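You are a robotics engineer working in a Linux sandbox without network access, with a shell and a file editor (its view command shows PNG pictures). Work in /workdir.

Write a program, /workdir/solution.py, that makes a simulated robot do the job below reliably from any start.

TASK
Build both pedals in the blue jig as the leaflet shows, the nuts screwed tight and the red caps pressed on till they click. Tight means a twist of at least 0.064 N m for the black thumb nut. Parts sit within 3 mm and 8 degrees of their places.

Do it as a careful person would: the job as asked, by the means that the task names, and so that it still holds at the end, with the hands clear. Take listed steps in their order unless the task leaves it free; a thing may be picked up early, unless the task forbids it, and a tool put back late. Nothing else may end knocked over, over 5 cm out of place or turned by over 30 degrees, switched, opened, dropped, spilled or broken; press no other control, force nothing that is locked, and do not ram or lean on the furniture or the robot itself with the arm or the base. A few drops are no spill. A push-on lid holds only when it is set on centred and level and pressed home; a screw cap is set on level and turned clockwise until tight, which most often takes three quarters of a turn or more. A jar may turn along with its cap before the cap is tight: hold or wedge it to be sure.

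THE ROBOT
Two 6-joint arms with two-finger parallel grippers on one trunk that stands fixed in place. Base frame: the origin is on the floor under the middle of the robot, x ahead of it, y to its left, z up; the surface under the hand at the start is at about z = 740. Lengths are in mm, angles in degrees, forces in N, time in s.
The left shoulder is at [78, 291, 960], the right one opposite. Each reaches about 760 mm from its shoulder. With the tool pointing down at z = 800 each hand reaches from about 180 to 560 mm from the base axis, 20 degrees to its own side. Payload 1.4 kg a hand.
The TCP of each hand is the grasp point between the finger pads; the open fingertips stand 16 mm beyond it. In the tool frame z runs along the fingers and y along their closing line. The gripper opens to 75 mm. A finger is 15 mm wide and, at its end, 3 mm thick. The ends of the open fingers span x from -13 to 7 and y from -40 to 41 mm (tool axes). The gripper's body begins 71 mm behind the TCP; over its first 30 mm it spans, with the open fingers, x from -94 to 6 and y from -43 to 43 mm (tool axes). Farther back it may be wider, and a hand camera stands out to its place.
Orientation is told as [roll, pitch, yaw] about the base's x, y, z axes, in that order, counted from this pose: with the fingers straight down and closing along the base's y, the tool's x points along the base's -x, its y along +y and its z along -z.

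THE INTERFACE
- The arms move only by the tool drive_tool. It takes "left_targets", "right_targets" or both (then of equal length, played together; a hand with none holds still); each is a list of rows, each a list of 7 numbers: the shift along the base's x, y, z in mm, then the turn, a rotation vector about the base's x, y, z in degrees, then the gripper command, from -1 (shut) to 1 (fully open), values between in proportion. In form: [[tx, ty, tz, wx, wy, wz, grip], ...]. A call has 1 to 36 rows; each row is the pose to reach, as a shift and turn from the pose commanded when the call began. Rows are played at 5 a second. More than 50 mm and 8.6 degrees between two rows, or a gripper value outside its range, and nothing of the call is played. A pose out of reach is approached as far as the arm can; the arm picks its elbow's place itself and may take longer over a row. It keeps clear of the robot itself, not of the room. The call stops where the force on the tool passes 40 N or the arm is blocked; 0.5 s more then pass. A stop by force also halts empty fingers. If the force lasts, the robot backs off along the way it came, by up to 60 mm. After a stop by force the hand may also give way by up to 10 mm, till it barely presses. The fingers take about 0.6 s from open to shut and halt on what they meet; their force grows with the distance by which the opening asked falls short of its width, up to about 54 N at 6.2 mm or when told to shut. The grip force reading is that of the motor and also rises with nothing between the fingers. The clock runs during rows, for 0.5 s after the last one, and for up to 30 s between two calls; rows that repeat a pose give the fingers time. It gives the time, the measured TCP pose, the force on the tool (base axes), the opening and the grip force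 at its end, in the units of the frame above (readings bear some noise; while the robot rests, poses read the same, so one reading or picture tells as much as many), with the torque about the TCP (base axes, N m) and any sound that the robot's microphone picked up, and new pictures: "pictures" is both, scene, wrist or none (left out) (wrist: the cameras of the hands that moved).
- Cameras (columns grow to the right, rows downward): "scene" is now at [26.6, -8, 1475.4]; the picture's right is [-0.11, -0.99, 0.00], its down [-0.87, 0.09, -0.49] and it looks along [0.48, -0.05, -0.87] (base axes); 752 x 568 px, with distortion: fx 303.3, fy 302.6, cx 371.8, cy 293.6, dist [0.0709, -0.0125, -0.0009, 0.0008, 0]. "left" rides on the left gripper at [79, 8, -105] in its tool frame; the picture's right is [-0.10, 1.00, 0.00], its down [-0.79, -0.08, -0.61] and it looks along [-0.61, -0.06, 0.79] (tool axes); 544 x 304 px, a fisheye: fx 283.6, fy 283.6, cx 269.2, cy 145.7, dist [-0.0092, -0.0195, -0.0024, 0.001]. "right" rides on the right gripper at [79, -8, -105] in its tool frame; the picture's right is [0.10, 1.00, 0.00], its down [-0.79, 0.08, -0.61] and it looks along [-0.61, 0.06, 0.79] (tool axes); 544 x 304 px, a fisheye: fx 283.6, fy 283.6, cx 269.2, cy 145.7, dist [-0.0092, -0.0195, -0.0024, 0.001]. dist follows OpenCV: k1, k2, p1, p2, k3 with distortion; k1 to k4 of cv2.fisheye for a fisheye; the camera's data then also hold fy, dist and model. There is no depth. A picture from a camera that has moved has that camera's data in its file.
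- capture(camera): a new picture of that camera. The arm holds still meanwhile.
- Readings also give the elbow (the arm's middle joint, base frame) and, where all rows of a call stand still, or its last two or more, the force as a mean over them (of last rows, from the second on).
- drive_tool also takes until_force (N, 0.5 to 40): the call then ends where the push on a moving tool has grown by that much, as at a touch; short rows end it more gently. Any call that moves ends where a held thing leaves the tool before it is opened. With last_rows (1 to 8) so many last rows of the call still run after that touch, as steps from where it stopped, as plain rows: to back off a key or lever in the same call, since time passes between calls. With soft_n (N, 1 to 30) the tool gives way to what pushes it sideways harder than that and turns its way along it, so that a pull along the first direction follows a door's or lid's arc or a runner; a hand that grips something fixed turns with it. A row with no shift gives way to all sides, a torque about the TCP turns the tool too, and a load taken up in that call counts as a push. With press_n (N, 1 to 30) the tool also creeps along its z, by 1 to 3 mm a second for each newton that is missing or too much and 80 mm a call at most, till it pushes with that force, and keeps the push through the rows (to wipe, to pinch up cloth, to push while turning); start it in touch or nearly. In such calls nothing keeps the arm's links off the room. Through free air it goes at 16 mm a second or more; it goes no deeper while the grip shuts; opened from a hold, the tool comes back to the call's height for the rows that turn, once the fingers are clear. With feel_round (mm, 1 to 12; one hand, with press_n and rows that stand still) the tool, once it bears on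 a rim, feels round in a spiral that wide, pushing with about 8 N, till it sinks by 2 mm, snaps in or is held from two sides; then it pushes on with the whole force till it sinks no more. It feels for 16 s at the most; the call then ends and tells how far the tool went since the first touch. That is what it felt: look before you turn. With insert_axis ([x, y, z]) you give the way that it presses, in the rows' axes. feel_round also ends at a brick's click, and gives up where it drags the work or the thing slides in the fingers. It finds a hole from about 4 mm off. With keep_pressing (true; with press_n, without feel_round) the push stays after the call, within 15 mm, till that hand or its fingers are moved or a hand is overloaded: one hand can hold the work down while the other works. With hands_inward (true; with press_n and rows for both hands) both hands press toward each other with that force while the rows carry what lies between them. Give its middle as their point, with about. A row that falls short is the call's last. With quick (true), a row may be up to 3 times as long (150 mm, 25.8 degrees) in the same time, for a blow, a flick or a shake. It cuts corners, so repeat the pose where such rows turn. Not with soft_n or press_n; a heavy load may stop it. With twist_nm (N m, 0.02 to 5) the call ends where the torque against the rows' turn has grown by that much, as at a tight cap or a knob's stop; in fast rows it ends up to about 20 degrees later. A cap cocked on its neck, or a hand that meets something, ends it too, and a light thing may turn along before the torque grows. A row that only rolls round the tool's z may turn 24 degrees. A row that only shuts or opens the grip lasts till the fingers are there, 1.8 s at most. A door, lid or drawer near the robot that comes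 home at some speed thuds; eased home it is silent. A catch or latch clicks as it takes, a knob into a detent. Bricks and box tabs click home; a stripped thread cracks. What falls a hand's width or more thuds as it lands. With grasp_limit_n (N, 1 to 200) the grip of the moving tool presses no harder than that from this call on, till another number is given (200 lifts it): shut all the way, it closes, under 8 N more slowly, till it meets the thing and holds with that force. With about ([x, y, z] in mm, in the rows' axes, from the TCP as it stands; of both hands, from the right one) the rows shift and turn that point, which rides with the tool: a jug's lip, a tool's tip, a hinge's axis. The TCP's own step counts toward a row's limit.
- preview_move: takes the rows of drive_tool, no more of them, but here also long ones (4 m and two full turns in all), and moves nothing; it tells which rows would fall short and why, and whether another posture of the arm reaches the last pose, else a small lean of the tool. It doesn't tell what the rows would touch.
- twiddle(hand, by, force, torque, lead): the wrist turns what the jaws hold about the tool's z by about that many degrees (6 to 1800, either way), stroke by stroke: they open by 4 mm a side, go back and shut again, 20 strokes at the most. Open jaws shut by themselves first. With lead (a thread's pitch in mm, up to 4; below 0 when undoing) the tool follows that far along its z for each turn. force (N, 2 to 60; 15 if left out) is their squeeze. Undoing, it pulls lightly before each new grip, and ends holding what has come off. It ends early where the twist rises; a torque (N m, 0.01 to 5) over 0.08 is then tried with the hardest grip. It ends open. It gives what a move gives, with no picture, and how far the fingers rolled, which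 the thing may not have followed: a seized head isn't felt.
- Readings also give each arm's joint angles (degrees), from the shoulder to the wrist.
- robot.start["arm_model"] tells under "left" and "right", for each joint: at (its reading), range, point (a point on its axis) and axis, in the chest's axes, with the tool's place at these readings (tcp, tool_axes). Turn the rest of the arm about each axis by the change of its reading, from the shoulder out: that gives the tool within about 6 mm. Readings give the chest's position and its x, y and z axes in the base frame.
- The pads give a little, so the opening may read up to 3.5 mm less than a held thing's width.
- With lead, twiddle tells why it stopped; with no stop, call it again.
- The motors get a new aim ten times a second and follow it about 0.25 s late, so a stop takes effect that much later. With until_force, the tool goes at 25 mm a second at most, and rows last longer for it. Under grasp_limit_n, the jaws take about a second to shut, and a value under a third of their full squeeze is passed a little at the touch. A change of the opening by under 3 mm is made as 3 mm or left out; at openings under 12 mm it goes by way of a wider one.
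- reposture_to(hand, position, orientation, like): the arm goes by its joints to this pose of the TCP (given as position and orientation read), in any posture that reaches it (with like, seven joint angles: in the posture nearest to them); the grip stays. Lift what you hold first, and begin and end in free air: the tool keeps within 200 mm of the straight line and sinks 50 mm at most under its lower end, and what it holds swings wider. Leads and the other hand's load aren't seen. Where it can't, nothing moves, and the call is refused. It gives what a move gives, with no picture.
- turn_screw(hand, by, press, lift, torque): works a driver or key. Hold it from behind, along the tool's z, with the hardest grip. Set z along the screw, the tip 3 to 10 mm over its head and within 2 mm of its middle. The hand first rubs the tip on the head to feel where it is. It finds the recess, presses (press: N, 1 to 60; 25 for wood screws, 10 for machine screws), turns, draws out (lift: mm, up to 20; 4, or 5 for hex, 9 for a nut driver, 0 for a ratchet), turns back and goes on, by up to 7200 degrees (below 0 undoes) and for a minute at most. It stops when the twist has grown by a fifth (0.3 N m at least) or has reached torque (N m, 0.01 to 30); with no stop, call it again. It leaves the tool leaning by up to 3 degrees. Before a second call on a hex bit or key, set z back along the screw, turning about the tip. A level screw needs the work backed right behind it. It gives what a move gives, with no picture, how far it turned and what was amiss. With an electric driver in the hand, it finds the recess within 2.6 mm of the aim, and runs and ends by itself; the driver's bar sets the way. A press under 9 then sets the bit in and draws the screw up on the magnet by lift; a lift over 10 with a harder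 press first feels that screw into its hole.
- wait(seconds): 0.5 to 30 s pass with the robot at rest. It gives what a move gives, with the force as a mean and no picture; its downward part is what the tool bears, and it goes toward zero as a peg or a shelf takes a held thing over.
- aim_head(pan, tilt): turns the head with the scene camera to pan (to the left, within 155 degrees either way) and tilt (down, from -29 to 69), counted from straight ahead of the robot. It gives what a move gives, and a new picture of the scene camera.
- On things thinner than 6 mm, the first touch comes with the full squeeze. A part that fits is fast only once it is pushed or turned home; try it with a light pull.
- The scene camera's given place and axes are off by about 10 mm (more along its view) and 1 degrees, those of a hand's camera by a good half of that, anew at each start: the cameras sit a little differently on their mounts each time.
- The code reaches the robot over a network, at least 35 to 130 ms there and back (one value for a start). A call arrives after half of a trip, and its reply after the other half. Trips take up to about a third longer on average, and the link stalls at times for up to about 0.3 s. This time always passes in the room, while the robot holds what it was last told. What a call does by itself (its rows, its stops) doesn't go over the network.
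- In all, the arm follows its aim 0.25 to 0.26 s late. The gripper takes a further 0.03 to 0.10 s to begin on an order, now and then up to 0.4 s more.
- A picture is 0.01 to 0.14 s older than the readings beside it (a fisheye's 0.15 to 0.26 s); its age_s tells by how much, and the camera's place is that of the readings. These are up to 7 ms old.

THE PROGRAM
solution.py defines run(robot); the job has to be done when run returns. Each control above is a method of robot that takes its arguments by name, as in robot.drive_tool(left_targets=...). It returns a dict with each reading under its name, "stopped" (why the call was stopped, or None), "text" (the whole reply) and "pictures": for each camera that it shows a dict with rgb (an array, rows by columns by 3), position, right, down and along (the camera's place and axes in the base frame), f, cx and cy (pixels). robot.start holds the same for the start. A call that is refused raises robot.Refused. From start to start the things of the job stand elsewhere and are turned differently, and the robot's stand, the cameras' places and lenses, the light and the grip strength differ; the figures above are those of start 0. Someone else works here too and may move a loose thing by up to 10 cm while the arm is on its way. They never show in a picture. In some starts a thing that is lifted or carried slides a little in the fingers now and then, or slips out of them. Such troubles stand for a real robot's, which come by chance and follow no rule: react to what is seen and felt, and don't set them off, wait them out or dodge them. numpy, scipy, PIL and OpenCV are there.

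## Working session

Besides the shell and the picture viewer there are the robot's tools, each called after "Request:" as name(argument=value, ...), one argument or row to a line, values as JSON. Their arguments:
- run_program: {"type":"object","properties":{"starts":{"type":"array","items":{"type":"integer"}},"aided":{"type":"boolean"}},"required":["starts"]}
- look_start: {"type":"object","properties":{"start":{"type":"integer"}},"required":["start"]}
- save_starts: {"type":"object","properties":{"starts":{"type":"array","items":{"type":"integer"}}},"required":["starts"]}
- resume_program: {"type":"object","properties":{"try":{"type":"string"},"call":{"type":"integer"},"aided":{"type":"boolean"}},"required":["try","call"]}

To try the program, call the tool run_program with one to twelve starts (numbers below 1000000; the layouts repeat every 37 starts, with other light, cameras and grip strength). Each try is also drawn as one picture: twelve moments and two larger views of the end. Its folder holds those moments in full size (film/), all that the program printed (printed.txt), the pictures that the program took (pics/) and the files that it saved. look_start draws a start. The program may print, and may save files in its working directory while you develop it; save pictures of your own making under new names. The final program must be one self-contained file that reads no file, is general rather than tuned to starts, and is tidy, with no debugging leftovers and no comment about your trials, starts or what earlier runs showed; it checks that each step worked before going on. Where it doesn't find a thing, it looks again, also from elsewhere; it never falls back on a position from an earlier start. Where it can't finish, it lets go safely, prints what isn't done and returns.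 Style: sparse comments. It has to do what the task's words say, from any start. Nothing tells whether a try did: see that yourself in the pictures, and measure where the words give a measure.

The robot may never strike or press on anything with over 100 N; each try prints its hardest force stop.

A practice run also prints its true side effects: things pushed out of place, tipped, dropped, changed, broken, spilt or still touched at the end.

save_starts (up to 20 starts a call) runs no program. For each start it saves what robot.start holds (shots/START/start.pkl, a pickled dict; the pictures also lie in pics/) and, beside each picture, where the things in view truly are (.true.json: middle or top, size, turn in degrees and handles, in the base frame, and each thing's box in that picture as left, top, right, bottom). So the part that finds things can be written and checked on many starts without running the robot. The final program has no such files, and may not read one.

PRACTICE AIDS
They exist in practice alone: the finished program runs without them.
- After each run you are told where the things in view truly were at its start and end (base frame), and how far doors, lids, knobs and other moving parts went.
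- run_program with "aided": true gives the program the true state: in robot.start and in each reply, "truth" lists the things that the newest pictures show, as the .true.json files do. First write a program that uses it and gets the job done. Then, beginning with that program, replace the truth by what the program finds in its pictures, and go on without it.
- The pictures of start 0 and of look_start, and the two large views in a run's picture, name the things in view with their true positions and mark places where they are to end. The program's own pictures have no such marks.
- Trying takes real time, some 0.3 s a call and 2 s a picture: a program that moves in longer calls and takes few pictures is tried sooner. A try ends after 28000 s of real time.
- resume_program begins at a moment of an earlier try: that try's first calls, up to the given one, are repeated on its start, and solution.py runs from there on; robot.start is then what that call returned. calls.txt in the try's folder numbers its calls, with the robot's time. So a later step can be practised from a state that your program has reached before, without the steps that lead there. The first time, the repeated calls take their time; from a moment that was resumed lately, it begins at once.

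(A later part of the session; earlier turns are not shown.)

```bash
cd /workdir; head -105 runs/008_start0/printed.txt | cut -c1-175; tail -5 runs/008_start0/calls.txt | cut -c1-300
```

```text
cal 0.9836065573770492
cal 0.9399449364783854
  #0 l 1134 0.69 e[-0.2 4.6 -1.9][-0.3 1.7 3.5]
  #1 l 992 0.69 e[0.4 1.1 -0.7][0.0 0.1 0.1]
touch 30 [58.6 60.8 28.7] gap 30.5 F[2.8 -1.8 -0.6] lag[-1.7 -0.1 -0.7] 
  #2 l 923 0.69 e[0.0 0.2 0.7][-0.1 -0.0 -0.1]
touch 20 [59.2 59.9 21.4] gap 30.5 F[-1.5 1.8 1.2] lag[-0.9 -0.1 0.7] 
  #3 l 926 0.68 e[-0.1 0.0 -0.1][-0.0 0.0 -0.0]
touch 17 [59.9 59.4 18.2] gap 30.5 F[-1.9 1.7 0.6] lag[-0.1 -0.5 1.3] 
  #4 l 911 0.69 e[0.2 -0.1 -0.0][0.1 -0.0 0.1]
touch 15 [60.0 59.1 16.5] gap 30.5 F[-0.4 0.2 -0.1] lag[-0.2 -0.8 1.5] 
  #5 l 919 0.70 e[0.1 -0.0 -0.0][0.0 0.0 -0.0]
touch 13 [59.8 59.2 15.3] gap 30.5 F[-0.5 0.4 2.2] lag[-0.0 -0.5 2.3] 
  #6 l 918 0.70 e[0.0 -0.2 0.5][-0.1 -0.0 0.0]
touch 11 [59.9 59.1 15.2] gap 30.5 F[2.5 -2.4 5.2] lag[-0.1 -0.5 3.8] 
  #7 l 918 0.69 e[-0.1 0.0 0.9][-0.0 -0.0 0.1]
touch 9 [59.9 59.1 15.1] gap 30.5 F[3.0 -2.9 8.8] lag[0.2 -0.5 5.4] 
  #8 l 979 0.69 e[-0.3 0.5 -1.4][0.0 0.0 -0.1]
touch 30 [59.3 59.6 27.2] gap 30.5 F[3.0 -2.1 -1.6] lag[-0.4 -0.8 -1.4] 
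spindle 1 left (30, 15) (-30, 15) 0 [0.0 0.0 60.0]
  #9 l 622 0.67 e[3.0 -1.5 1.3][-0.8 0.0 0.0] | spindle 132 0.62 d[0.2 0.0 -0.1][0.2 -0.5 -0.1]
  #10 l 740 0.58 e[0.1 -1.1 -0.0][-0.1 0.0 -0.2] | spindle 175 0.32 d[-0.2 0.6 -0.0][1.8 1.0 0.0]
  at grasp [-0.5 -0.3 1.1][-2.0 -1.0 -0.2]
  #11 l 730 0.59 e[0.0 -0.3 -0.1][-0.1 -0.0 -0.0] | spindle 168 0.36 d[-0.1 0.2 0.0][0.3 0.2 0.1]
  at grasp [-0.5 0.3 -0.6][-0.1 -0.3 -0.5]
  shut gap 7.9 F[0.5 -0.1 0.5] lag[-0.2 0.4 -0.3]  30.4
  #12 l 690 0.66 e[-0.1 -0.1 -0.1][0.1 0.0 -0.0] | spindle 113 0.62 d[0.5 -0.9 0.0][-1.9 -0.7 -0.0]
  lifted gap 7.9 F[2.2 -0.9 -0.7] lag[-0.1 0.5 -1.8] 
  #13 l 617 0.67 e[-0.3 -0.2 -0.2][-0.1 0.1 0.0] | spindle 120 0.65 d[0.5 -0.0 -0.3][0.3 0.5 0.3]
  #14 l 911 0.72 e[-0.3 0.3 -0.4][0.2 -0.2 -0.1] | spindle 116 0.48 d[-0.4 0.1 0.2][-0.3 -0.6 0.1]
  #15 l 953 0.70 e[0.0 -0.0 0.2][0.0 -0.1 -0.0] | spindle 118 0.54 d[0.4 -0.1 -0.0][-0.0 0.3 -0.1]
  z 23 err [-0.6 0.3 0.8][0.3 -0.1 0.2] gap 7.9 F[-1.0 0.3 0.2] lag[-0.8 0.0 0.7] 
  #16 l 943 0.69 e[0.2 0.2 0.0][-0.0 -0.0 0.0] | spindle 116 0.48 d[-0.2 0.0 0.2][-0.1 -0.3 -0.1]
  z 23 err [0.5 -0.1 -0.4][-0.1 -0.0 0.0] gap 7.9 F[-3.5 2.0 -0.8] lag[0.4 -0.1 -0.4] 
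  #17 l 948 0.70 e[0.3 0.5 -0.2][-0.0 -0.0 0.1] | spindle 117 0.53 d[0.0 -0.0 0.0][0.1 0.0 -0.1]
  z 23 err [0.2 0.0 -0.6][-0.1 0.1 0.0] gap 7.9 F[-1.3 2.1 -0.8] lag[0.4 0.3 -0.4] 
  #18 l 950 0.65 e[0.1 -0.0 -0.2][-0.0 -0.1 -0.0] | spindle 106 0.37 d[0.1 0.2 -0.1][-0.2 0.0 -0.1]
  z 14 err [-0.9 0.9 0.3][0.1 0.2 0.2] gap 7.9 F[0.0 -0.5 -0.1] lag[-0.5 1.3 0.3] 
  #19 l 940 0.64 e[-0.1 0.1 -0.6][-0.0 -0.0 0.0] | spindle 108 0.38 d[0.0 -0.0 0.0][0.0 0.0 -0.1]
  z 14 err [-0.3 -0.2 -0.3][-0.0 -0.0 0.0] gap 7.9 F[1.9 -0.8 0.0] lag[-0.2 -0.2 0.2] 
  #20 l 921 0.63 e[-0.3 -0.3 0.4][-0.0 -0.0 -0.1] | spindle 114 0.27 d[-0.3 0.2 0.1][-0.2 -0.3 -0.0]
  z 9 err [0.6 -0.8 0.6][-0.1 -0.4 -0.0] gap 7.9 F[-2.0 0.6 0.9] lag[0.5 -0.2 0.2] 
  #21 l 927 0.63 e[0.0 -0.2 0.1][0.1 -0.1 -0.0] | spindle 113 0.24 d[-0.3 -0.0 0.1][0.0 -0.3 -0.1]
  z 9 err [0.5 -1.2 -0.1][-0.2 -0.3 0.0] gap 7.9 F[-3.8 2.6 -0.6] lag[-0.1 -1.2 -0.3] 
  #22 l 891 0.63 e[-0.1 -0.1 -0.5][-0.0 0.0 -0.0] | spindle 103 0.21 d[-0.2 0.1 0.1][-0.0 -0.1 0.0]
  z 5 err [0.4 -0.7 -0.9][-0.1 -0.3 -0.0] gap 7.9 F[1.8 -1.8 -0.6] lag[-0.0 -0.7 -0.4] 
  #23 l 888 0.62 e[0.2 0.2 0.5][0.1 -0.0 0.0] | spindle 101 0.19 d[-0.0 -0.1 0.1][0.1 -0.0 -0.1]
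  z 0 err [0.6 -0.8 1.2][-0.3 -0.3 0.0] gap 7.9 F[-0.1 0.0 0.9] lag[0.0 -0.6 0.8] 
  open gap 18.0 F[1.1 -1.2 -0.8] lag[0.6 -0.4 -0.2] 
  #24 l 922 0.62 e[0.1 -0.1 -0.3][-0.0 -0.0 -0.0] | spindle 155 0.35 d[0.1 -0.1 1.5][0.1 0.2 0.1]
  lies [149.9 63.9 3.5] [0.0 0.3 -59.9]
  #25 l 944 0.71 e[-0.2 0.1 -0.7][0.1 0.1 0.0] | spindle 123 0.49 d[-0.0 -0.0 0.2][-0.0 0.0 -0.0]
  lies [149.9 63.8 3.7] [-0.1 0.3 -59.9]
spindle -1 right (0, 15) (0, 15) 0 [0.0 0.0 60.0]
  #26 r 774 0.78 e[-0.0 -0.2 3.3][0.4 -3.8 -2.7] | spindle 135 0.69 d[0.1 0.0 -0.1][-0.1 -0.1 -0.0]
  #27 r 836 0.72 e[-0.4 -0.3 0.0][-0.1 -0.1 -0.1] | spindle 123 0.48 d[0.0 -0.0 -0.0][-0.0 0.1 0.0]
  at grasp [-0.6 -0.3 0.2][-0.0 -0.1 -0.1]
  shut gap 7.7 F[0.8 -0.5 2.4] lag[-0.2 -0.2 0.0]  36.2
  #28 r 822 0.72 e[0.0 0.0 0.0][-0.0 -0.0 0.0] | spindle 93 0.43 d[-0.0 0.1 -0.0][1.2 0.1 -0.0]
  lifted gap 7.7 F[0.7 0.0 -1.4] lag[-0.0 -0.9 -2.3] 
  #29 r 783 0.75 e[0.1 0.2 -0.8][-0.0 0.1 0.1] | spindle 97 0.49 d[0.1 0.0 -0.0][0.0 0.2 0.1]
  #30 r 723 0.66 e[-3.9 1.8 -2.1][-0.4 0.0 0.1] | spindle 89 0.46 d[-0.1 0.0 0.1][-0.2 -0.1 0.1]
  #31 r 728 0.65 e[0.5 -1.5 -0.1][-0.0 0.0 -0.2] | spindle 95 0.47 d[0.1 0.1 0.1][-0.1 -0.1 -0.0]
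  z 23 err [-0.3 -1.4 -0.9][0.2 -0.1 -0.1] gap 7.7 F[0.2 0.8 -0.2] lag[-0.7 -0.1 -0.8] 
  #32 r 735 0.66 e[0.6 -1.0 -0.2][-0.1 0.0 -0.2] | spindle 94 0.43 d[-0.0 0.0 0.1][-0.0 -0.2 -0.0]
  z 23 err [1.6 -1.3 0.2][-0.1 -0.3 0.0] gap 7.7 F[-3.0 -1.4 -0.2] lag[0.9 -0.3 0.4] 
  #33 r 739 0.66 e[-0.1 -0.0 -0.1][-0.0 0.0 -0.0] | spindle 94 0.43 d[-0.1 0.1 0.1][-0.1 -0.2 0.0]
  z 23 err [0.9 -0.3 -0.6][0.0 -0.5 0.1] gap 7.7 F[1.5 1.1 0.3] lag[0.6 -0.3 -0.6] 
  #34 r 733 0.66 e[-0.1 -0.1 0.1][-0.1 -0.0 0.1] | spindle 94 0.45 d[-0.1 -0.1 0.0][0.2 -0.1 -0.0]
  z 23 err [0.3 -0.2 0.5][-0.2 -0.1 -0.2] gap 7.7 F[-2.9 -1.5 -1.0] lag[0.5 -0.5 0.3] 
  #35 r 758 0.64 e[-0.1 0.5 0.3][0.1 0.0 0.0] | spindle 83 0.37 d[0.2 0.2 -0.1][-0.1 0.2 -0.0]
  z 14 err [-0.3 -0.3 1.9][-0.1 0.1 -0.1] gap 7.7 F[0.5 0.5 0.7] lag[-0.3 -0.4 1.6] 
  #36 r 762 0.63 e[0.2 -0.0 0.2][-0.0 0.1 -0.0] | spindle 84 0.31 d[-0.2 -0.2 0.0][0.2 -0.2 -0.1]
  z 9 err [0.4 -0.0 1.3][-0.2 -0.2 -0.0] gap 7.7 F[2.9 2.3 0.4] lag[0.1 0.1 1.1] 
  #37 r 786 0.64 e[-0.0 -0.4 -0.5][-0.1 0.0 -0.0] | spindle 72 0.29 d[-0.1 -0.0 0.1][-0.1 -0.0 0.0]
  z 5 err [0.0 -0.0 -0.3][-0.0 0.1 -0.0] gap 7.7 F[-3.0 -1.5 -0.3] lag[0.2 0.5 0.2] 
  #38 r 779 0.64 e[-0.1 0.1 0.4][0.0 0.0 0.0] | spindle 71 0.22 d[-0.1 -0.1 0.1][0.0 -0.1 0.0]
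  z 0 err [0.3 -0.1 2.0][-0.1 0.0 -0.1] gap 7.7 F[1.6 0.5 2.0] lag[0.3 0.1 1.7] 
  open gap 17.8 F[0.9 1.0 0.5] lag[-0.2 0.1 1.3] 
  #39 r 826 0.62 e[0.1 -0.2 -0.0][-0.0 0.0 -0.1] | spindle 110 0.37 d[0.1 -0.1 1.8][-0.1 -0.1 0.0]
  lies [149.9 -64.1 3.8] [-0.1 -0.1 0.0]
  #40 r 714 0.63 e[0.1 -0.3 -1.1][-0.1 0.1 -0.1] | spindle 124 0.46 d[-0.0 -0.0 0.1][0.0 0.2 0.0]
  lies [149.8 -64.2 3.8] [-0.1 0.1 0.0]
seal 1 left (45, 20) (-60, 20) 36.0 [0.0 0.0 2.0]
  #41 l 674 0.79 e[-0.3 0.2 -0.3][0.2 -0.1 -0.2] | seal 72 0.76 d[0.1 0.0 0.0][-0.3 0.4 0.0]
  #42 l 707 0.78 e[0.6 0.9 0.6][-0.1 -0.1 0.1] | seal 71 0.58 d[0.0 0.0 0.0][-0.0 0.0 0.0]
  at grasp [1.5 0.5 0.9][0.4 -0.3 0.0]
  #43 l 704 0.78 e[0.1 0.5 -0.2][0.0 -0.0 0.1] | seal 71 0.57 d[0.0 -0.0 0.0][-0.1 0.3 -0.0]
  at grasp [0.4 -0.3 0.2][0.0 -0.2 -0.1]
  shut gap 22.3 F[-0.3 0.1 -0.4] lag[-0.0 -0.5 0.1]  10.9
  #44 l 709 0.74 e[0.1 0.3 -0.1][-0.0 0.0 0.1] | seal 56 0.28 d[0.3 0.5 0.3][-0.3 0.1 0.0]
  lifted gap 22.3 F[-1.2 -0.5 -1.5] lag[-1.1 0.1 -0.8] 
  #45 l 685 0.75 e[0.1 0.2 -0.4][0.1 0.1 0.0] | seal 59 0.30 d[-0.3 0.1 -0.2][0.3 -0.8 -0.1]
  #46 l 770 0.71 e[-0.4 -0.3 0.3][-0.0 0.1 0.0] | seal 58 0.57 d[-0.1 -0.1 0.1][0.7 -0.3 -0.3] | spindle 97 0.71 d[0.0 -0.2 -0.0][-1.2 -0.7 0.0]
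  #47 l 775 0.64 e[-0.2 0.2 -0.3][0.0 0.1 -0.0] | seal 57 0.62 d[-0.0 -0.1 0.0][0.3 0.2 -0.1] | spindle 101 0.49 d[0.0 0.0 -0.0][-0.0 0.0 0.0]
  z 104 err [-2.1 0.4 -1.9][0.1 -0.1 -44.9] gap 22.3 F[2.9 -2.4 0.0] lag[-1.8 0.3 -1.5] 
  #48 l 779 0.70 e[0.0 0.1 -0.1][0.0 0.1 0.1] | seal 59 0.64 d[-0.0 -0.0 0.1][0.4 -0.2 -0.1] | spindle 97 0.66 d[-0.0 -0.0 -0.0][-0.1 -0.1 0.0]
  z 104 err [1.5 -0.7 0.6][-0.1 -0.9 -45.3] gap 22.3 F[6.6 -4.9 -0.4] lag[1.1 -0.4 0.7] 
  #49 l 779 0.66 e[0.3 0.5 -0.3][-0.0 0.0 0.1] | seal 58 0.58 d[-0.0 -0.0 0.0][0.3 0.0 -0.1] | spindle 102 0.55 d[-0.0 -0.0 0.0][-0.0 -0.0 -0.0]
  z 104 err [0.2 0.7 -0.8][0.3 -0.6 -45.2] gap 22.3 F[4.8 -3.0 0.9] lag[-0.1 0.3 -0.5] 
  #50 l 758 0.63 e[-0.0 -0.0 1.0][-0.1 0.0 -0.1] | seal 49 0.48 d[0.0 -0.0 0.0][0.2 -0.3 -0.1] | spindle 105 0.48 d[-0.1 0.1 0.0][0.8 0.5 -0.0]
  z 90 err [-0.4 1.0 2.7][-1.0 -1.3 -45.3] gap 22.3 F[0.1 0.6 0.8] lag[0.5 -0.1 1.8] 
  #51 l 801 0.58 e[-0.2 -0.3 -0.1][0.0 0.0 -0.1] | seal 48 0.36 d[-0.0 -0.0 0.0][0.1 0.0 -0.0] | spindle 112 0.31 d[0.1 0.0 0.0][-0.1 -0.2 0.0]
  z 60 err [-0.2 0.3 0.6][0.1 -0.3 -45.1] gap 22.3 F[1.9 -0.4 0.0] lag[-0.3 0.8 0.7] 
  #52 l 793 0.59 e[-0.1 -0.6 -0.0][-0.1 -0.1 -0.1] | seal 44 0.35 d[0.0 -0.0 -0.0][-0.1 0.5 0.0] | spindle 99 0.22 d[0.1 0.0 0.0][-0.0 -0.1 0.1]
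201 257.6 s capture
202 259.5 s drive_tool
203 259.6 s capture
204 266.8 s drive_tool
205 267.8 s drive_tool
```

```bash
cd /workdir; ls; wc -l src/*.py dev/*.py; cat mk.sh; cat src/a_geometry.py src/b_model.py
```

```text
__pycache__
dev
mk.sh
mont.py
pics
runs
shots
solution.py
src
start0
sv.py
t1.py
t2.py
t3.py
t4.py
t5.py
tab.py
tab2.py
v.py
  236 src/a_geometry.py
  114 src/b_model.py
  304 src/c_vision.py
  204 src/d_arm.py
  210 src/e_plan.py
   68 src/f_cell.py
   52 dev/ba.py
   29 dev/base.py
   53 dev/dims.py
   27 dev/errm.py
   93 dev/fingerba.py
   65 dev/geo.py
   19 dev/hooks.py
   20 dev/lib.py
   75 dev/model0.py
   16 dev/small.py
   65 dev/x1.py
 1650 total
#!/bin/bash
# mk.sh [dev|final] [main file]
cd /workdir
if [ "$1" = final ]; then cat src/[a-z]_*.py | grep -v '#DEV' > solution.py
else cat src/[a-y]_*.py dev/hooks.py ${2:-src/z_run.py} > solution.py; fi
python3 -m py_compile solution.py && wc -l solution.py
import itertools

import cv2
import numpy as np
from scipy.spatial import ConvexHull

X, Y, Z = np.eye(3)


def unit(v):
    return v / (np.linalg.norm(v, axis=-1, keepdims=True) + 1e-12)


def rot(w):
    return cv2.Rodrigues(np.asarray(w, float))[0]


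def rotvec(R):
    w = np.array([R[2, 1] - R[1, 2], R[0, 2] - R[2, 0], R[1, 0] - R[0, 1]]) / 2
    s, c = np.linalg.norm(w), (np.trace(R) - 1) / 2
    if c < -0.99:
        return cv2.Rodrigues(np.ascontiguousarray(R))[0].ravel()
    return w if s < 1e-9 else w * np.arctan2(s, c) / s


def turn(axis, degrees):
    return rot(np.asarray(axis, float) * np.radians(degrees))


def angle(a, b):
    return float(np.degrees(np.arccos(np.clip(unit(a) @ unit(b), -1, 1))))


def wrap(degrees, period=360):
    return (degrees + period / 2) % period - period / 2


def swing(a, b):
    """The shortest rotation that takes direction a to direction b."""
    return turn(unit(np.cross(a, b)), angle(a, b))


def square(R):
    u, _, v = np.linalg.svd(R)
    return u @ v


def spread(shift, degrees):
    """Covariance of a pose from standard deviations in mm and degrees."""
    return np.diag(np.r_[np.broadcast_to(shift, 3), np.radians(np.broadcast_to(degrees, 3))] ** 2)


def lever(r):
    """Maps a small motion (shift, turn) about one point to that about a point r away."""
    A = np.eye(6)
    A[:3, 3:] = [[0, r[2], -r[1]], [-r[2], 0, r[0]], [r[1], -r[0], 0]]
    return A


def both(R):
    return np.kron(np.eye(2), R)


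class Pose:
    def __init__(self, p=(0, 0, 0), R=None):
        self.p = np.array(p, float)
        self.R = np.eye(3) if R is None else R

    def __matmul__(self, other):
        if isinstance(other, Pose):
            return Pose(self.p + self.R @ other.p, self.R @ other.R)
        return np.asarray(other, float) @ self.R.T + self.p

    def inv(self):
        return Pose(-self.p @ self.R, self.R.T)

    def local(self, points):
        return (points - self.p) @ self.R

    def moved(self, x):
        return Pose(self.p + x[:3], rot(x[3:]) @ self.R)

    def shifted(self, d):
        return Pose(self.p + d, self.R)

    def turned(self, R, about):
        return Pose(about + R @ (self.p - about), R @ self.R)

    def minus(self, other):
        return np.r_[self.p - other.p, rotvec(self.R @ other.R.T)]

    @property
    def axis(self):
        return self.R[:, 2]

    @property
    def yaw(self):
        return float(np.degrees(np.arctan2(self.R[1, 0] - self.R[0, 1], self.R[0, 0] + self.R[1, 1])))


class Block:
    """A convex solid, given by its corners."""

    def __init__(self, corners, stuff, seen=True):
        self.corners = np.array(corners, float)
        self.stuff, self.seen = stuff, seen
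        hull = ConvexHull(self.corners)
        eq = hull.equations
        self.planes = eq[np.unique(np.round(eq, 4) + 0.0, axis=0, return_index=True)[1]]
        edges = {}
        for i, (face, around) in enumerate(zip(hull.simplices, hull.neighbors)):
            for k, j in enumerate(around):
                if eq[i, :3] @ eq[j, :3] < 0.9999:
                    edges[tuple(sorted(np.delete(face, k)))] = (eq[i], eq[j])
        order = sorted(edges)
        self.ends = self.corners[np.array(order)]
        self.sides = np.array([edges[e] for e in order])
        self.centre = (self.corners.min(0) + self.corners.max(0)) / 2
        self.radius = np.linalg.norm(self.corners - self.centre, axis=1).max()
        self.outlines = {}

    def outline(self, eye, step):
        if step not in self.outlines:
            span = self.ends[:, 1] - self.ends[:, 0]
            count = np.maximum(1, np.linalg.norm(span, axis=1) / step + 0.13).astype(int)
            edge = np.repeat(np.arange(len(count)), count)
            t = np.concatenate([(np.arange(n) + 0.5) / n for n in count])
            self.outlines[step] = self.ends[edge, 0] + span[edge] * t[:, None], unit(span)[edge], edge
        points, tangents, edge = self.outlines[step]
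        return points, tangents, ((self.sides @ np.r_[eye, 1]).max(1) > 0)[edge]

    def cast(self, eye, rays):
        slope = rays @ self.planes[:, :3].T
        slope[np.abs(slope) < 1e-12] = 1e-12
        t = -(self.planes @ np.r_[eye, 1]) / slope
        entry = np.where(slope < 0, t, -np.inf)
        face, near = entry.argmax(1), entry.max(1)
        near[(near > np.where(slope > 0, t, np.inf).min(1)) | (near < 0)] = np.inf
        return near, self.planes[face, :3], np.full(len(rays), self.stuff)

    def distance(self, points):
        out = points @ self.planes[:, :3].T + self.planes[:, 3]
        if len(self.planes) == 6:
            return np.where(out.max(1) > 0, np.linalg.norm(np.maximum(out, 0), axis=1), out.max(1))
        return out.max(1)

    def skin(self, step):
        return self.outline(self.centre, step)[0]


def box(x, y, z, stuff, seen=True):
    return Block([(a, b, c) for a in x for b in y for c in z], stuff, seen)


def prism(polygon, z, stuff):
    return Block([(a, b, c) for a, b in polygon for c in z], stuff)


def hexagon(flats, x=0.0, y=0.0):
    a = np.radians(np.arange(30, 390, 60))
    return np.c_[np.cos(a), np.sin(a)] * flats / np.sqrt(3) + (x, y)


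class Turned:
    """A solid of revolution about z. Its profile runs (r, z[, stuff]) from the bottom outward, up and back in."""

    def __init__(self, profile, stuff, at=(0, 0), seen=True):
        self.at = np.array([at[0], at[1], 0.0])
        self.seen = seen
        self.stuffs = np.array([p[2] if len(p) > 2 else stuff for p in profile[:-1]])
        self.profile = np.array([p[:2] for p in profile], float)
        (self.r0, self.z0), (self.r1, self.z1) = self.profile[:-1].T, self.profile[1:].T
        self.normal = unit(np.c_[self.z1 - self.z0, self.r0 - self.r1])
        self.flat = np.abs(self.z1 - self.z0) < 1e-9
        self.slope = (self.r1 - self.r0) / np.where(self.flat, 1, self.z1 - self.z0)
        self.low, self.high = self.profile[:, 1].min(), self.profile[:, 1].max()
        self.width = self.profile[:, 0].max()
        self.centre = self.at + Z * (self.low + self.high) / 2
        self.radius = np.hypot(self.width, (self.high - self.low) / 2)
        self.outlines = {}

    def outline(self, eye, step):
        if step not in self.outlines:
            rims = self.profile[:-1] if (self.profile[0] == self.profile[-1]).all() else self.profile
            points, tangents = [], []
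            for r, z in rims[rims[:, 0] > 0]:
                a = np.linspace(0, 2 * np.pi, 4 * max(2, int(1.6 * r / step + 0.37)), endpoint=False)
                points.append(np.c_[r * np.cos(a), r * np.sin(a), 0 * a + z])
                tangents.append(np.c_[-np.sin(a), np.cos(a), 0 * a])
            count = np.where(self.flat | (self.z1 < self.z0), 0, (self.z1 - self.z0) / step + 0.63).astype(int)
            k = np.repeat(np.arange(len(count)), count)
            t = np.concatenate([(np.arange(n) + 0.5) / max(n, 1) for n in count])
            self.outlines[step] = np.vstack(points), np.vstack(tangents), k, t
        points, tangents, k, t = self.outlines[step]
        e = eye - self.at
        z = self.z0[k] + t * (self.z1 - self.z0)[k]
        r = self.r0[k] + t * (self.r1 - self.r0)[k]
        c = (r + self.slope[k] * (e[2] - z)) / (np.hypot(e[0], e[1]) + 1e-9)
        half = np.arccos(np.clip(c, -1, 1))
        a = np.arctan2(e[1], e[0]) + np.r_[half, -half]
        r, z, s = np.tile(r, 2), np.tile(z, 2), np.tile(self.slope[k], 2)
        valid = np.r_[np.ones(len(points), bool), np.tile(np.abs(c) < 1, 2)]
        points = np.vstack([points, np.c_[r * np.cos(a), r * np.sin(a), z]])
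        tangents = np.vstack([tangents, unit(np.c_[s * np.cos(a), s * np.sin(a), 1 + 0 * a])])
        return points + self.at, tangents, valid

    def cast(self, eye, rays):
        e = eye - self.at
        dx, dy, dz = rays.T[:, :, None]
        r_eye = self.r0 + self.slope * (e[2] - self.z0)
        a = dx * dx + dy * dy - (self.slope * dz) ** 2 + 1e-12
        b = e[0] * dx + e[1] * dy - r_eye * self.slope * dz
        disc = b * b - a * (e[0] ** 2 + e[1] ** 2 - r_eye ** 2)
        t = (-b - np.sign(self.z1 - self.z0) * np.sqrt(np.maximum(disc, 0))) / a
        t = np.where(self.flat, (self.z0 - e[2]) / (dz + 1e-12), t)
        x, y, z = e[0] + t * dx, e[1] + t * dy, e[2] + t * dz
        r = np.hypot(x, y)
        inside = np.where(self.flat, (r - self.r0) * (r - self.r1) <= 0,
                          (disc > 0) & ((z - self.z0) * (z - self.z1) <= 0))
        t = np.where(inside & (t > 0), t, np.inf)
        k, i = t.argmin(1), np.arange(len(rays))
        radial = self.normal[k, 0] / (r[i, k] + 1e-9)
        return t[i, k], np.c_[x[i, k] * radial, y[i, k] * radial, self.normal[k, 1]], self.stuffs[k]

    def distance(self, points):
        q = points - self.at
        r, z = np.hypot(q[:, 0], q[:, 1])[:, None], q[:, 2:]
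        dr, dz = self.r1 - self.r0, self.z1 - self.z0
        t = np.clip(((r - self.r0) * dr + (z - self.z0) * dz) / (dr * dr + dz * dz), 0, 1)
        gap = np.hypot(r - self.r0 - t * dr, z - self.z0 - t * dz).min(1)
        crossed = ((self.z0 > z) != (self.z1 > z)) & (self.r0 + self.slope * (z - self.z0) > r)
        return np.where(crossed.sum(1) % 2 == 1, -gap, gap)

    def skin(self, step):
        sides = [self.outline(self.centre + 1e4 * d, step) for d in (X, Y)]
        return np.vstack([p[ok] for p, _, ok in sides])


# Shapes, in mm. The board's frame starts on its top, in the middle of the row of rings; x points to the jig.
OTHER, WOOD, MAT, BLUE, SOCKET, WHITE, STAND, GREEN, BRASS, STEEL, ALLOY, DARK, RED, AMBER, BLACK, ROSE, FINGER = range(17)
COLOURS = np.array([  # lit from above, and on an upright face
    [(120, 120, 120), (120, 120, 120)],
    [(200, 170, 120), (110, 90, 60)],
    [(95, 120, 95), (95, 120, 95)],
    [(55, 105, 140), (30, 62, 82)],
    [(15, 35, 50), (15, 35, 50)],
    [(240, 238, 228), (165, 155, 135)],
    [(150, 115, 70), (72, 50, 25)],
    [(45, 145, 70), (28, 90, 40)],
    [(205, 160, 45), (150, 105, 20)],
    [(170, 168, 165), (105, 92, 72)],
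    [(200, 200, 200), (135, 123, 100)],
    [(35, 32, 28), (35, 32, 28)],
    [(220, 55, 45), (165, 35, 25)],
    [(250, 165, 70), (205, 115, 30)],
    [(55, 55, 55), (28, 26, 24)],
    [(215, 65, 70), (215, 65, 70)],
    [(50, 48, 46), (45, 42, 38)]], float)

TABLE_HEIGHT = 740.0
THICKNESS = 12.0
BOARD_X, BOARD_Y = (-41.7, 216.5), (-314.0, 314.0)
JIG_X, JIG_TOP, SOCKET_Y = 149.8, 20.0, 64.0
STAND_TOP = 10.0
RINGS = {  # place in the row, radius, bore, height, radius of its stand
    'large bearing': (45, 10.6, 6.0, 7.0, 9.0),
    'bush': (100, 6.5, 3.7, 8.0, 5.6),
    'seal': (155, 11.5, 6.1, 4.0, 9.5),
    'small bearing': (210, 8.5, 3.65, 6.0, 7.0),
    'nut': (265, 8.1, 3.55, 11.0, 6.5)}
CHANNEL_Y = 36.9


def pillar(radius, top, at):
    return Turned([(0, 0), (radius, 0), (radius, top), (0, top)], STAND, at)


def board_solids():
    outline = [(JIG_X + a * (31.7 - u), b * (124.7 - v)) for a in (1, -1) for b in (1, -1) for u, v in ((0, 3), (3, 0))]
    solids = [box(BOARD_X, BOARD_Y, (-THICKNESS, 0), WOOD), box((-90, 370), (-365, 365), (-22, -11.2), MAT, False),
              prism(outline, (0, JIG_TOP), BLUE)]
    for s in (1, -1):
        solids.append(prism(hexagon(17.4, JIG_X, s * SOCKET_Y), (JIG_TOP - 0.3, JIG_TOP + 0.02), SOCKET))
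        solids += [box((JIG_X + a * 10.75, JIG_X + a * 16.9), (s * SOCKET_Y + b * 32, s * SOCKET_Y + b * 42), (JIG_TOP, 42), WHITE)
                   for a in (1, -1) for b in (1, -1)]
        solids += [pillar(ring[4], STAND_TOP, (0, s * ring[0])) for ring in RINGS.values()]
        solids += [box((76.5, 99.5), (s * y - 8, s * y + 8), (0, 18.2), STAND) for y in (165, 220)]
        solids.append(pillar(13.9, 12.9, (102.9, s * 280)))
        solids.append(Turned([(0, 0), (12.8, 0), (12.8, 4), (9.7, 4), (9.7, 9.2), (0, 9.2)], STAND, (179.7, s * 214.8)))
    return solids


def ring_solids(kind, stuff, face=None):
    _, r, bore, h, _ = RINGS[kind]
    top = [(r - 1.3, h, face), (bore + 1.3, h)] if face else []
    return [Turned([(bore, 0), (r, 0), (r, h), *top, (bore, h), (bore, 0)], stuff)]


def body_solids():
    solids = [Turned([(10.8, 0), (12.9, 0), (12.9, 9.1), (10.1, 11.7), (10.1, 62.1), (12.9, 64.3), (12.9, 76), (10.4, 76),
                      (10.4, 80), (8.65, 80), (8.65, 74), (6.6, 74, DARK), (6.6, 7), (10.8, 7), (10.8, 0)], ALLOY)]
    for s in (1, -1):
        solids += [box((-6.55, 6.55), (s * 10, s * 30.1), z, ALLOY) for z in ((6.8, 12.5), (57.1, 63.1))]
        solids.append(box((-9.65, 9.65), (s * 30.1, s * 33.1), (4, 65.8), ALLOY))
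        for a in (1, -1):
            solids.append(box((a * 7.3, a * 9.65), (s * 33.1, s * 40.7), (4, 65.8), ALLOY))
            solids.append(box((a * 5.1, a * 9.65), (s * 40.7, s * 43.15), (4, 65.8), ALLOY))
    return solids


SHAPES = {
    'spindle': [prism(hexagon(17.1), (11.3, 20), STEEL),
                Turned([(0, 0), (6.5, 0), (6.5, 11.3), (0, 11.3)], STEEL),
                Turned([(0, 20), (5.6, 20), (5.6, 24), (3.45, 90), (3.45, 111), (2.95, 111), (2.95, 120), (0, 120)], STEEL)],
    'seal': ring_solids('seal', GREEN),
    'large bearing': ring_solids('large bearing', STEEL, DARK),
    'body': body_solids(),
    'small bearing': ring_solids('small bearing', STEEL, ROSE),
    'bush': ring_solids('bush', BRASS),
    'nut': ring_solids('nut', BLACK),
    'cap': [Turned([(0, 26), (10.8, 26), (10.8, 0), (13, 0), (13, 23), (10.5, 28), (0, 28)], RED)],
    'reflector': [box((-6.85, 6.85), (-3.3, 3.3), (0, 59.7), AMBER)]}

HOMES = ([(kind, (0, s * ring[0], STAND_TOP)) for kind, ring in RINGS.items() for s in (1, -1)]
         + [('reflector', (88, s * y, 0)) for y in (165, 220) for s in (1, -1)]
         + [('spindle', (102.9, s * 280, 2)) for s in (1, -1)])


def finger_blocks(gap, slack=0.0):
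    tip = [(6.3, 0, 14), (6.3, 2.8, 14), (-5.7, -0.15, 14), (-5.7, 2.5, 14)]
    middle = [(6.4, 0, -13.2), (6.4, 7.55, -13.2), (-29.4, 0.6, -13.2), (-29.4, 2.5 + 4 * slack, -13.2)]
    root = [(6.6, 0, -45.2), (6.6, 20.7, -45.2), (-58.9, 2.9, -45.2), (-58.9, 4.5 + 14 * slack, -45.2)]
    blocks = []
    for s in (1, -1):
        blocks += [Block((np.array(corners) + Y * gap / 2) * (1, s, 1), FINGER) for corners in (tip + middle, middle + root)]
        blocks.append(box((-90, 6.6 + slack), (s * gap / 2, s * (gap / 2 + 24 + slack)), (-61 - 9 * slack, -45.2), FINGER, False))
    return blocks


def finger_solids(gap):
    return finger_blocks(gap) + [box((-94, 6.5), (gap / 2 - 36, gap / 2 + 23), (-69, -57), FINGER, False),
                                 box((-94, 4), (-43, 43), (-101, -70), FINGER, False)]


def hand_solids(gap, lens):
    """The room that a hand takes, in its tool frame."""
    camera = [lens @ (x, y, z) for x in (-16, 16) for y in (-15, 15) for z in (-26, 4)]
    bar = [np.add(end, (0, y, z)) for end in ((0, 0, -110), lens @ (0, 0, -12)) for y in (-9, 9) for z in (-9, 9)]
    return finger_blocks(gap, 1) + [box((-95, 8), (-44, 44), (-101, -56), FINGER), box((-90, 0), (-45, 45), (-270, -101), FINGER),
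                                    Block(camera, FINGER), Block(bar, FINGER)]
```

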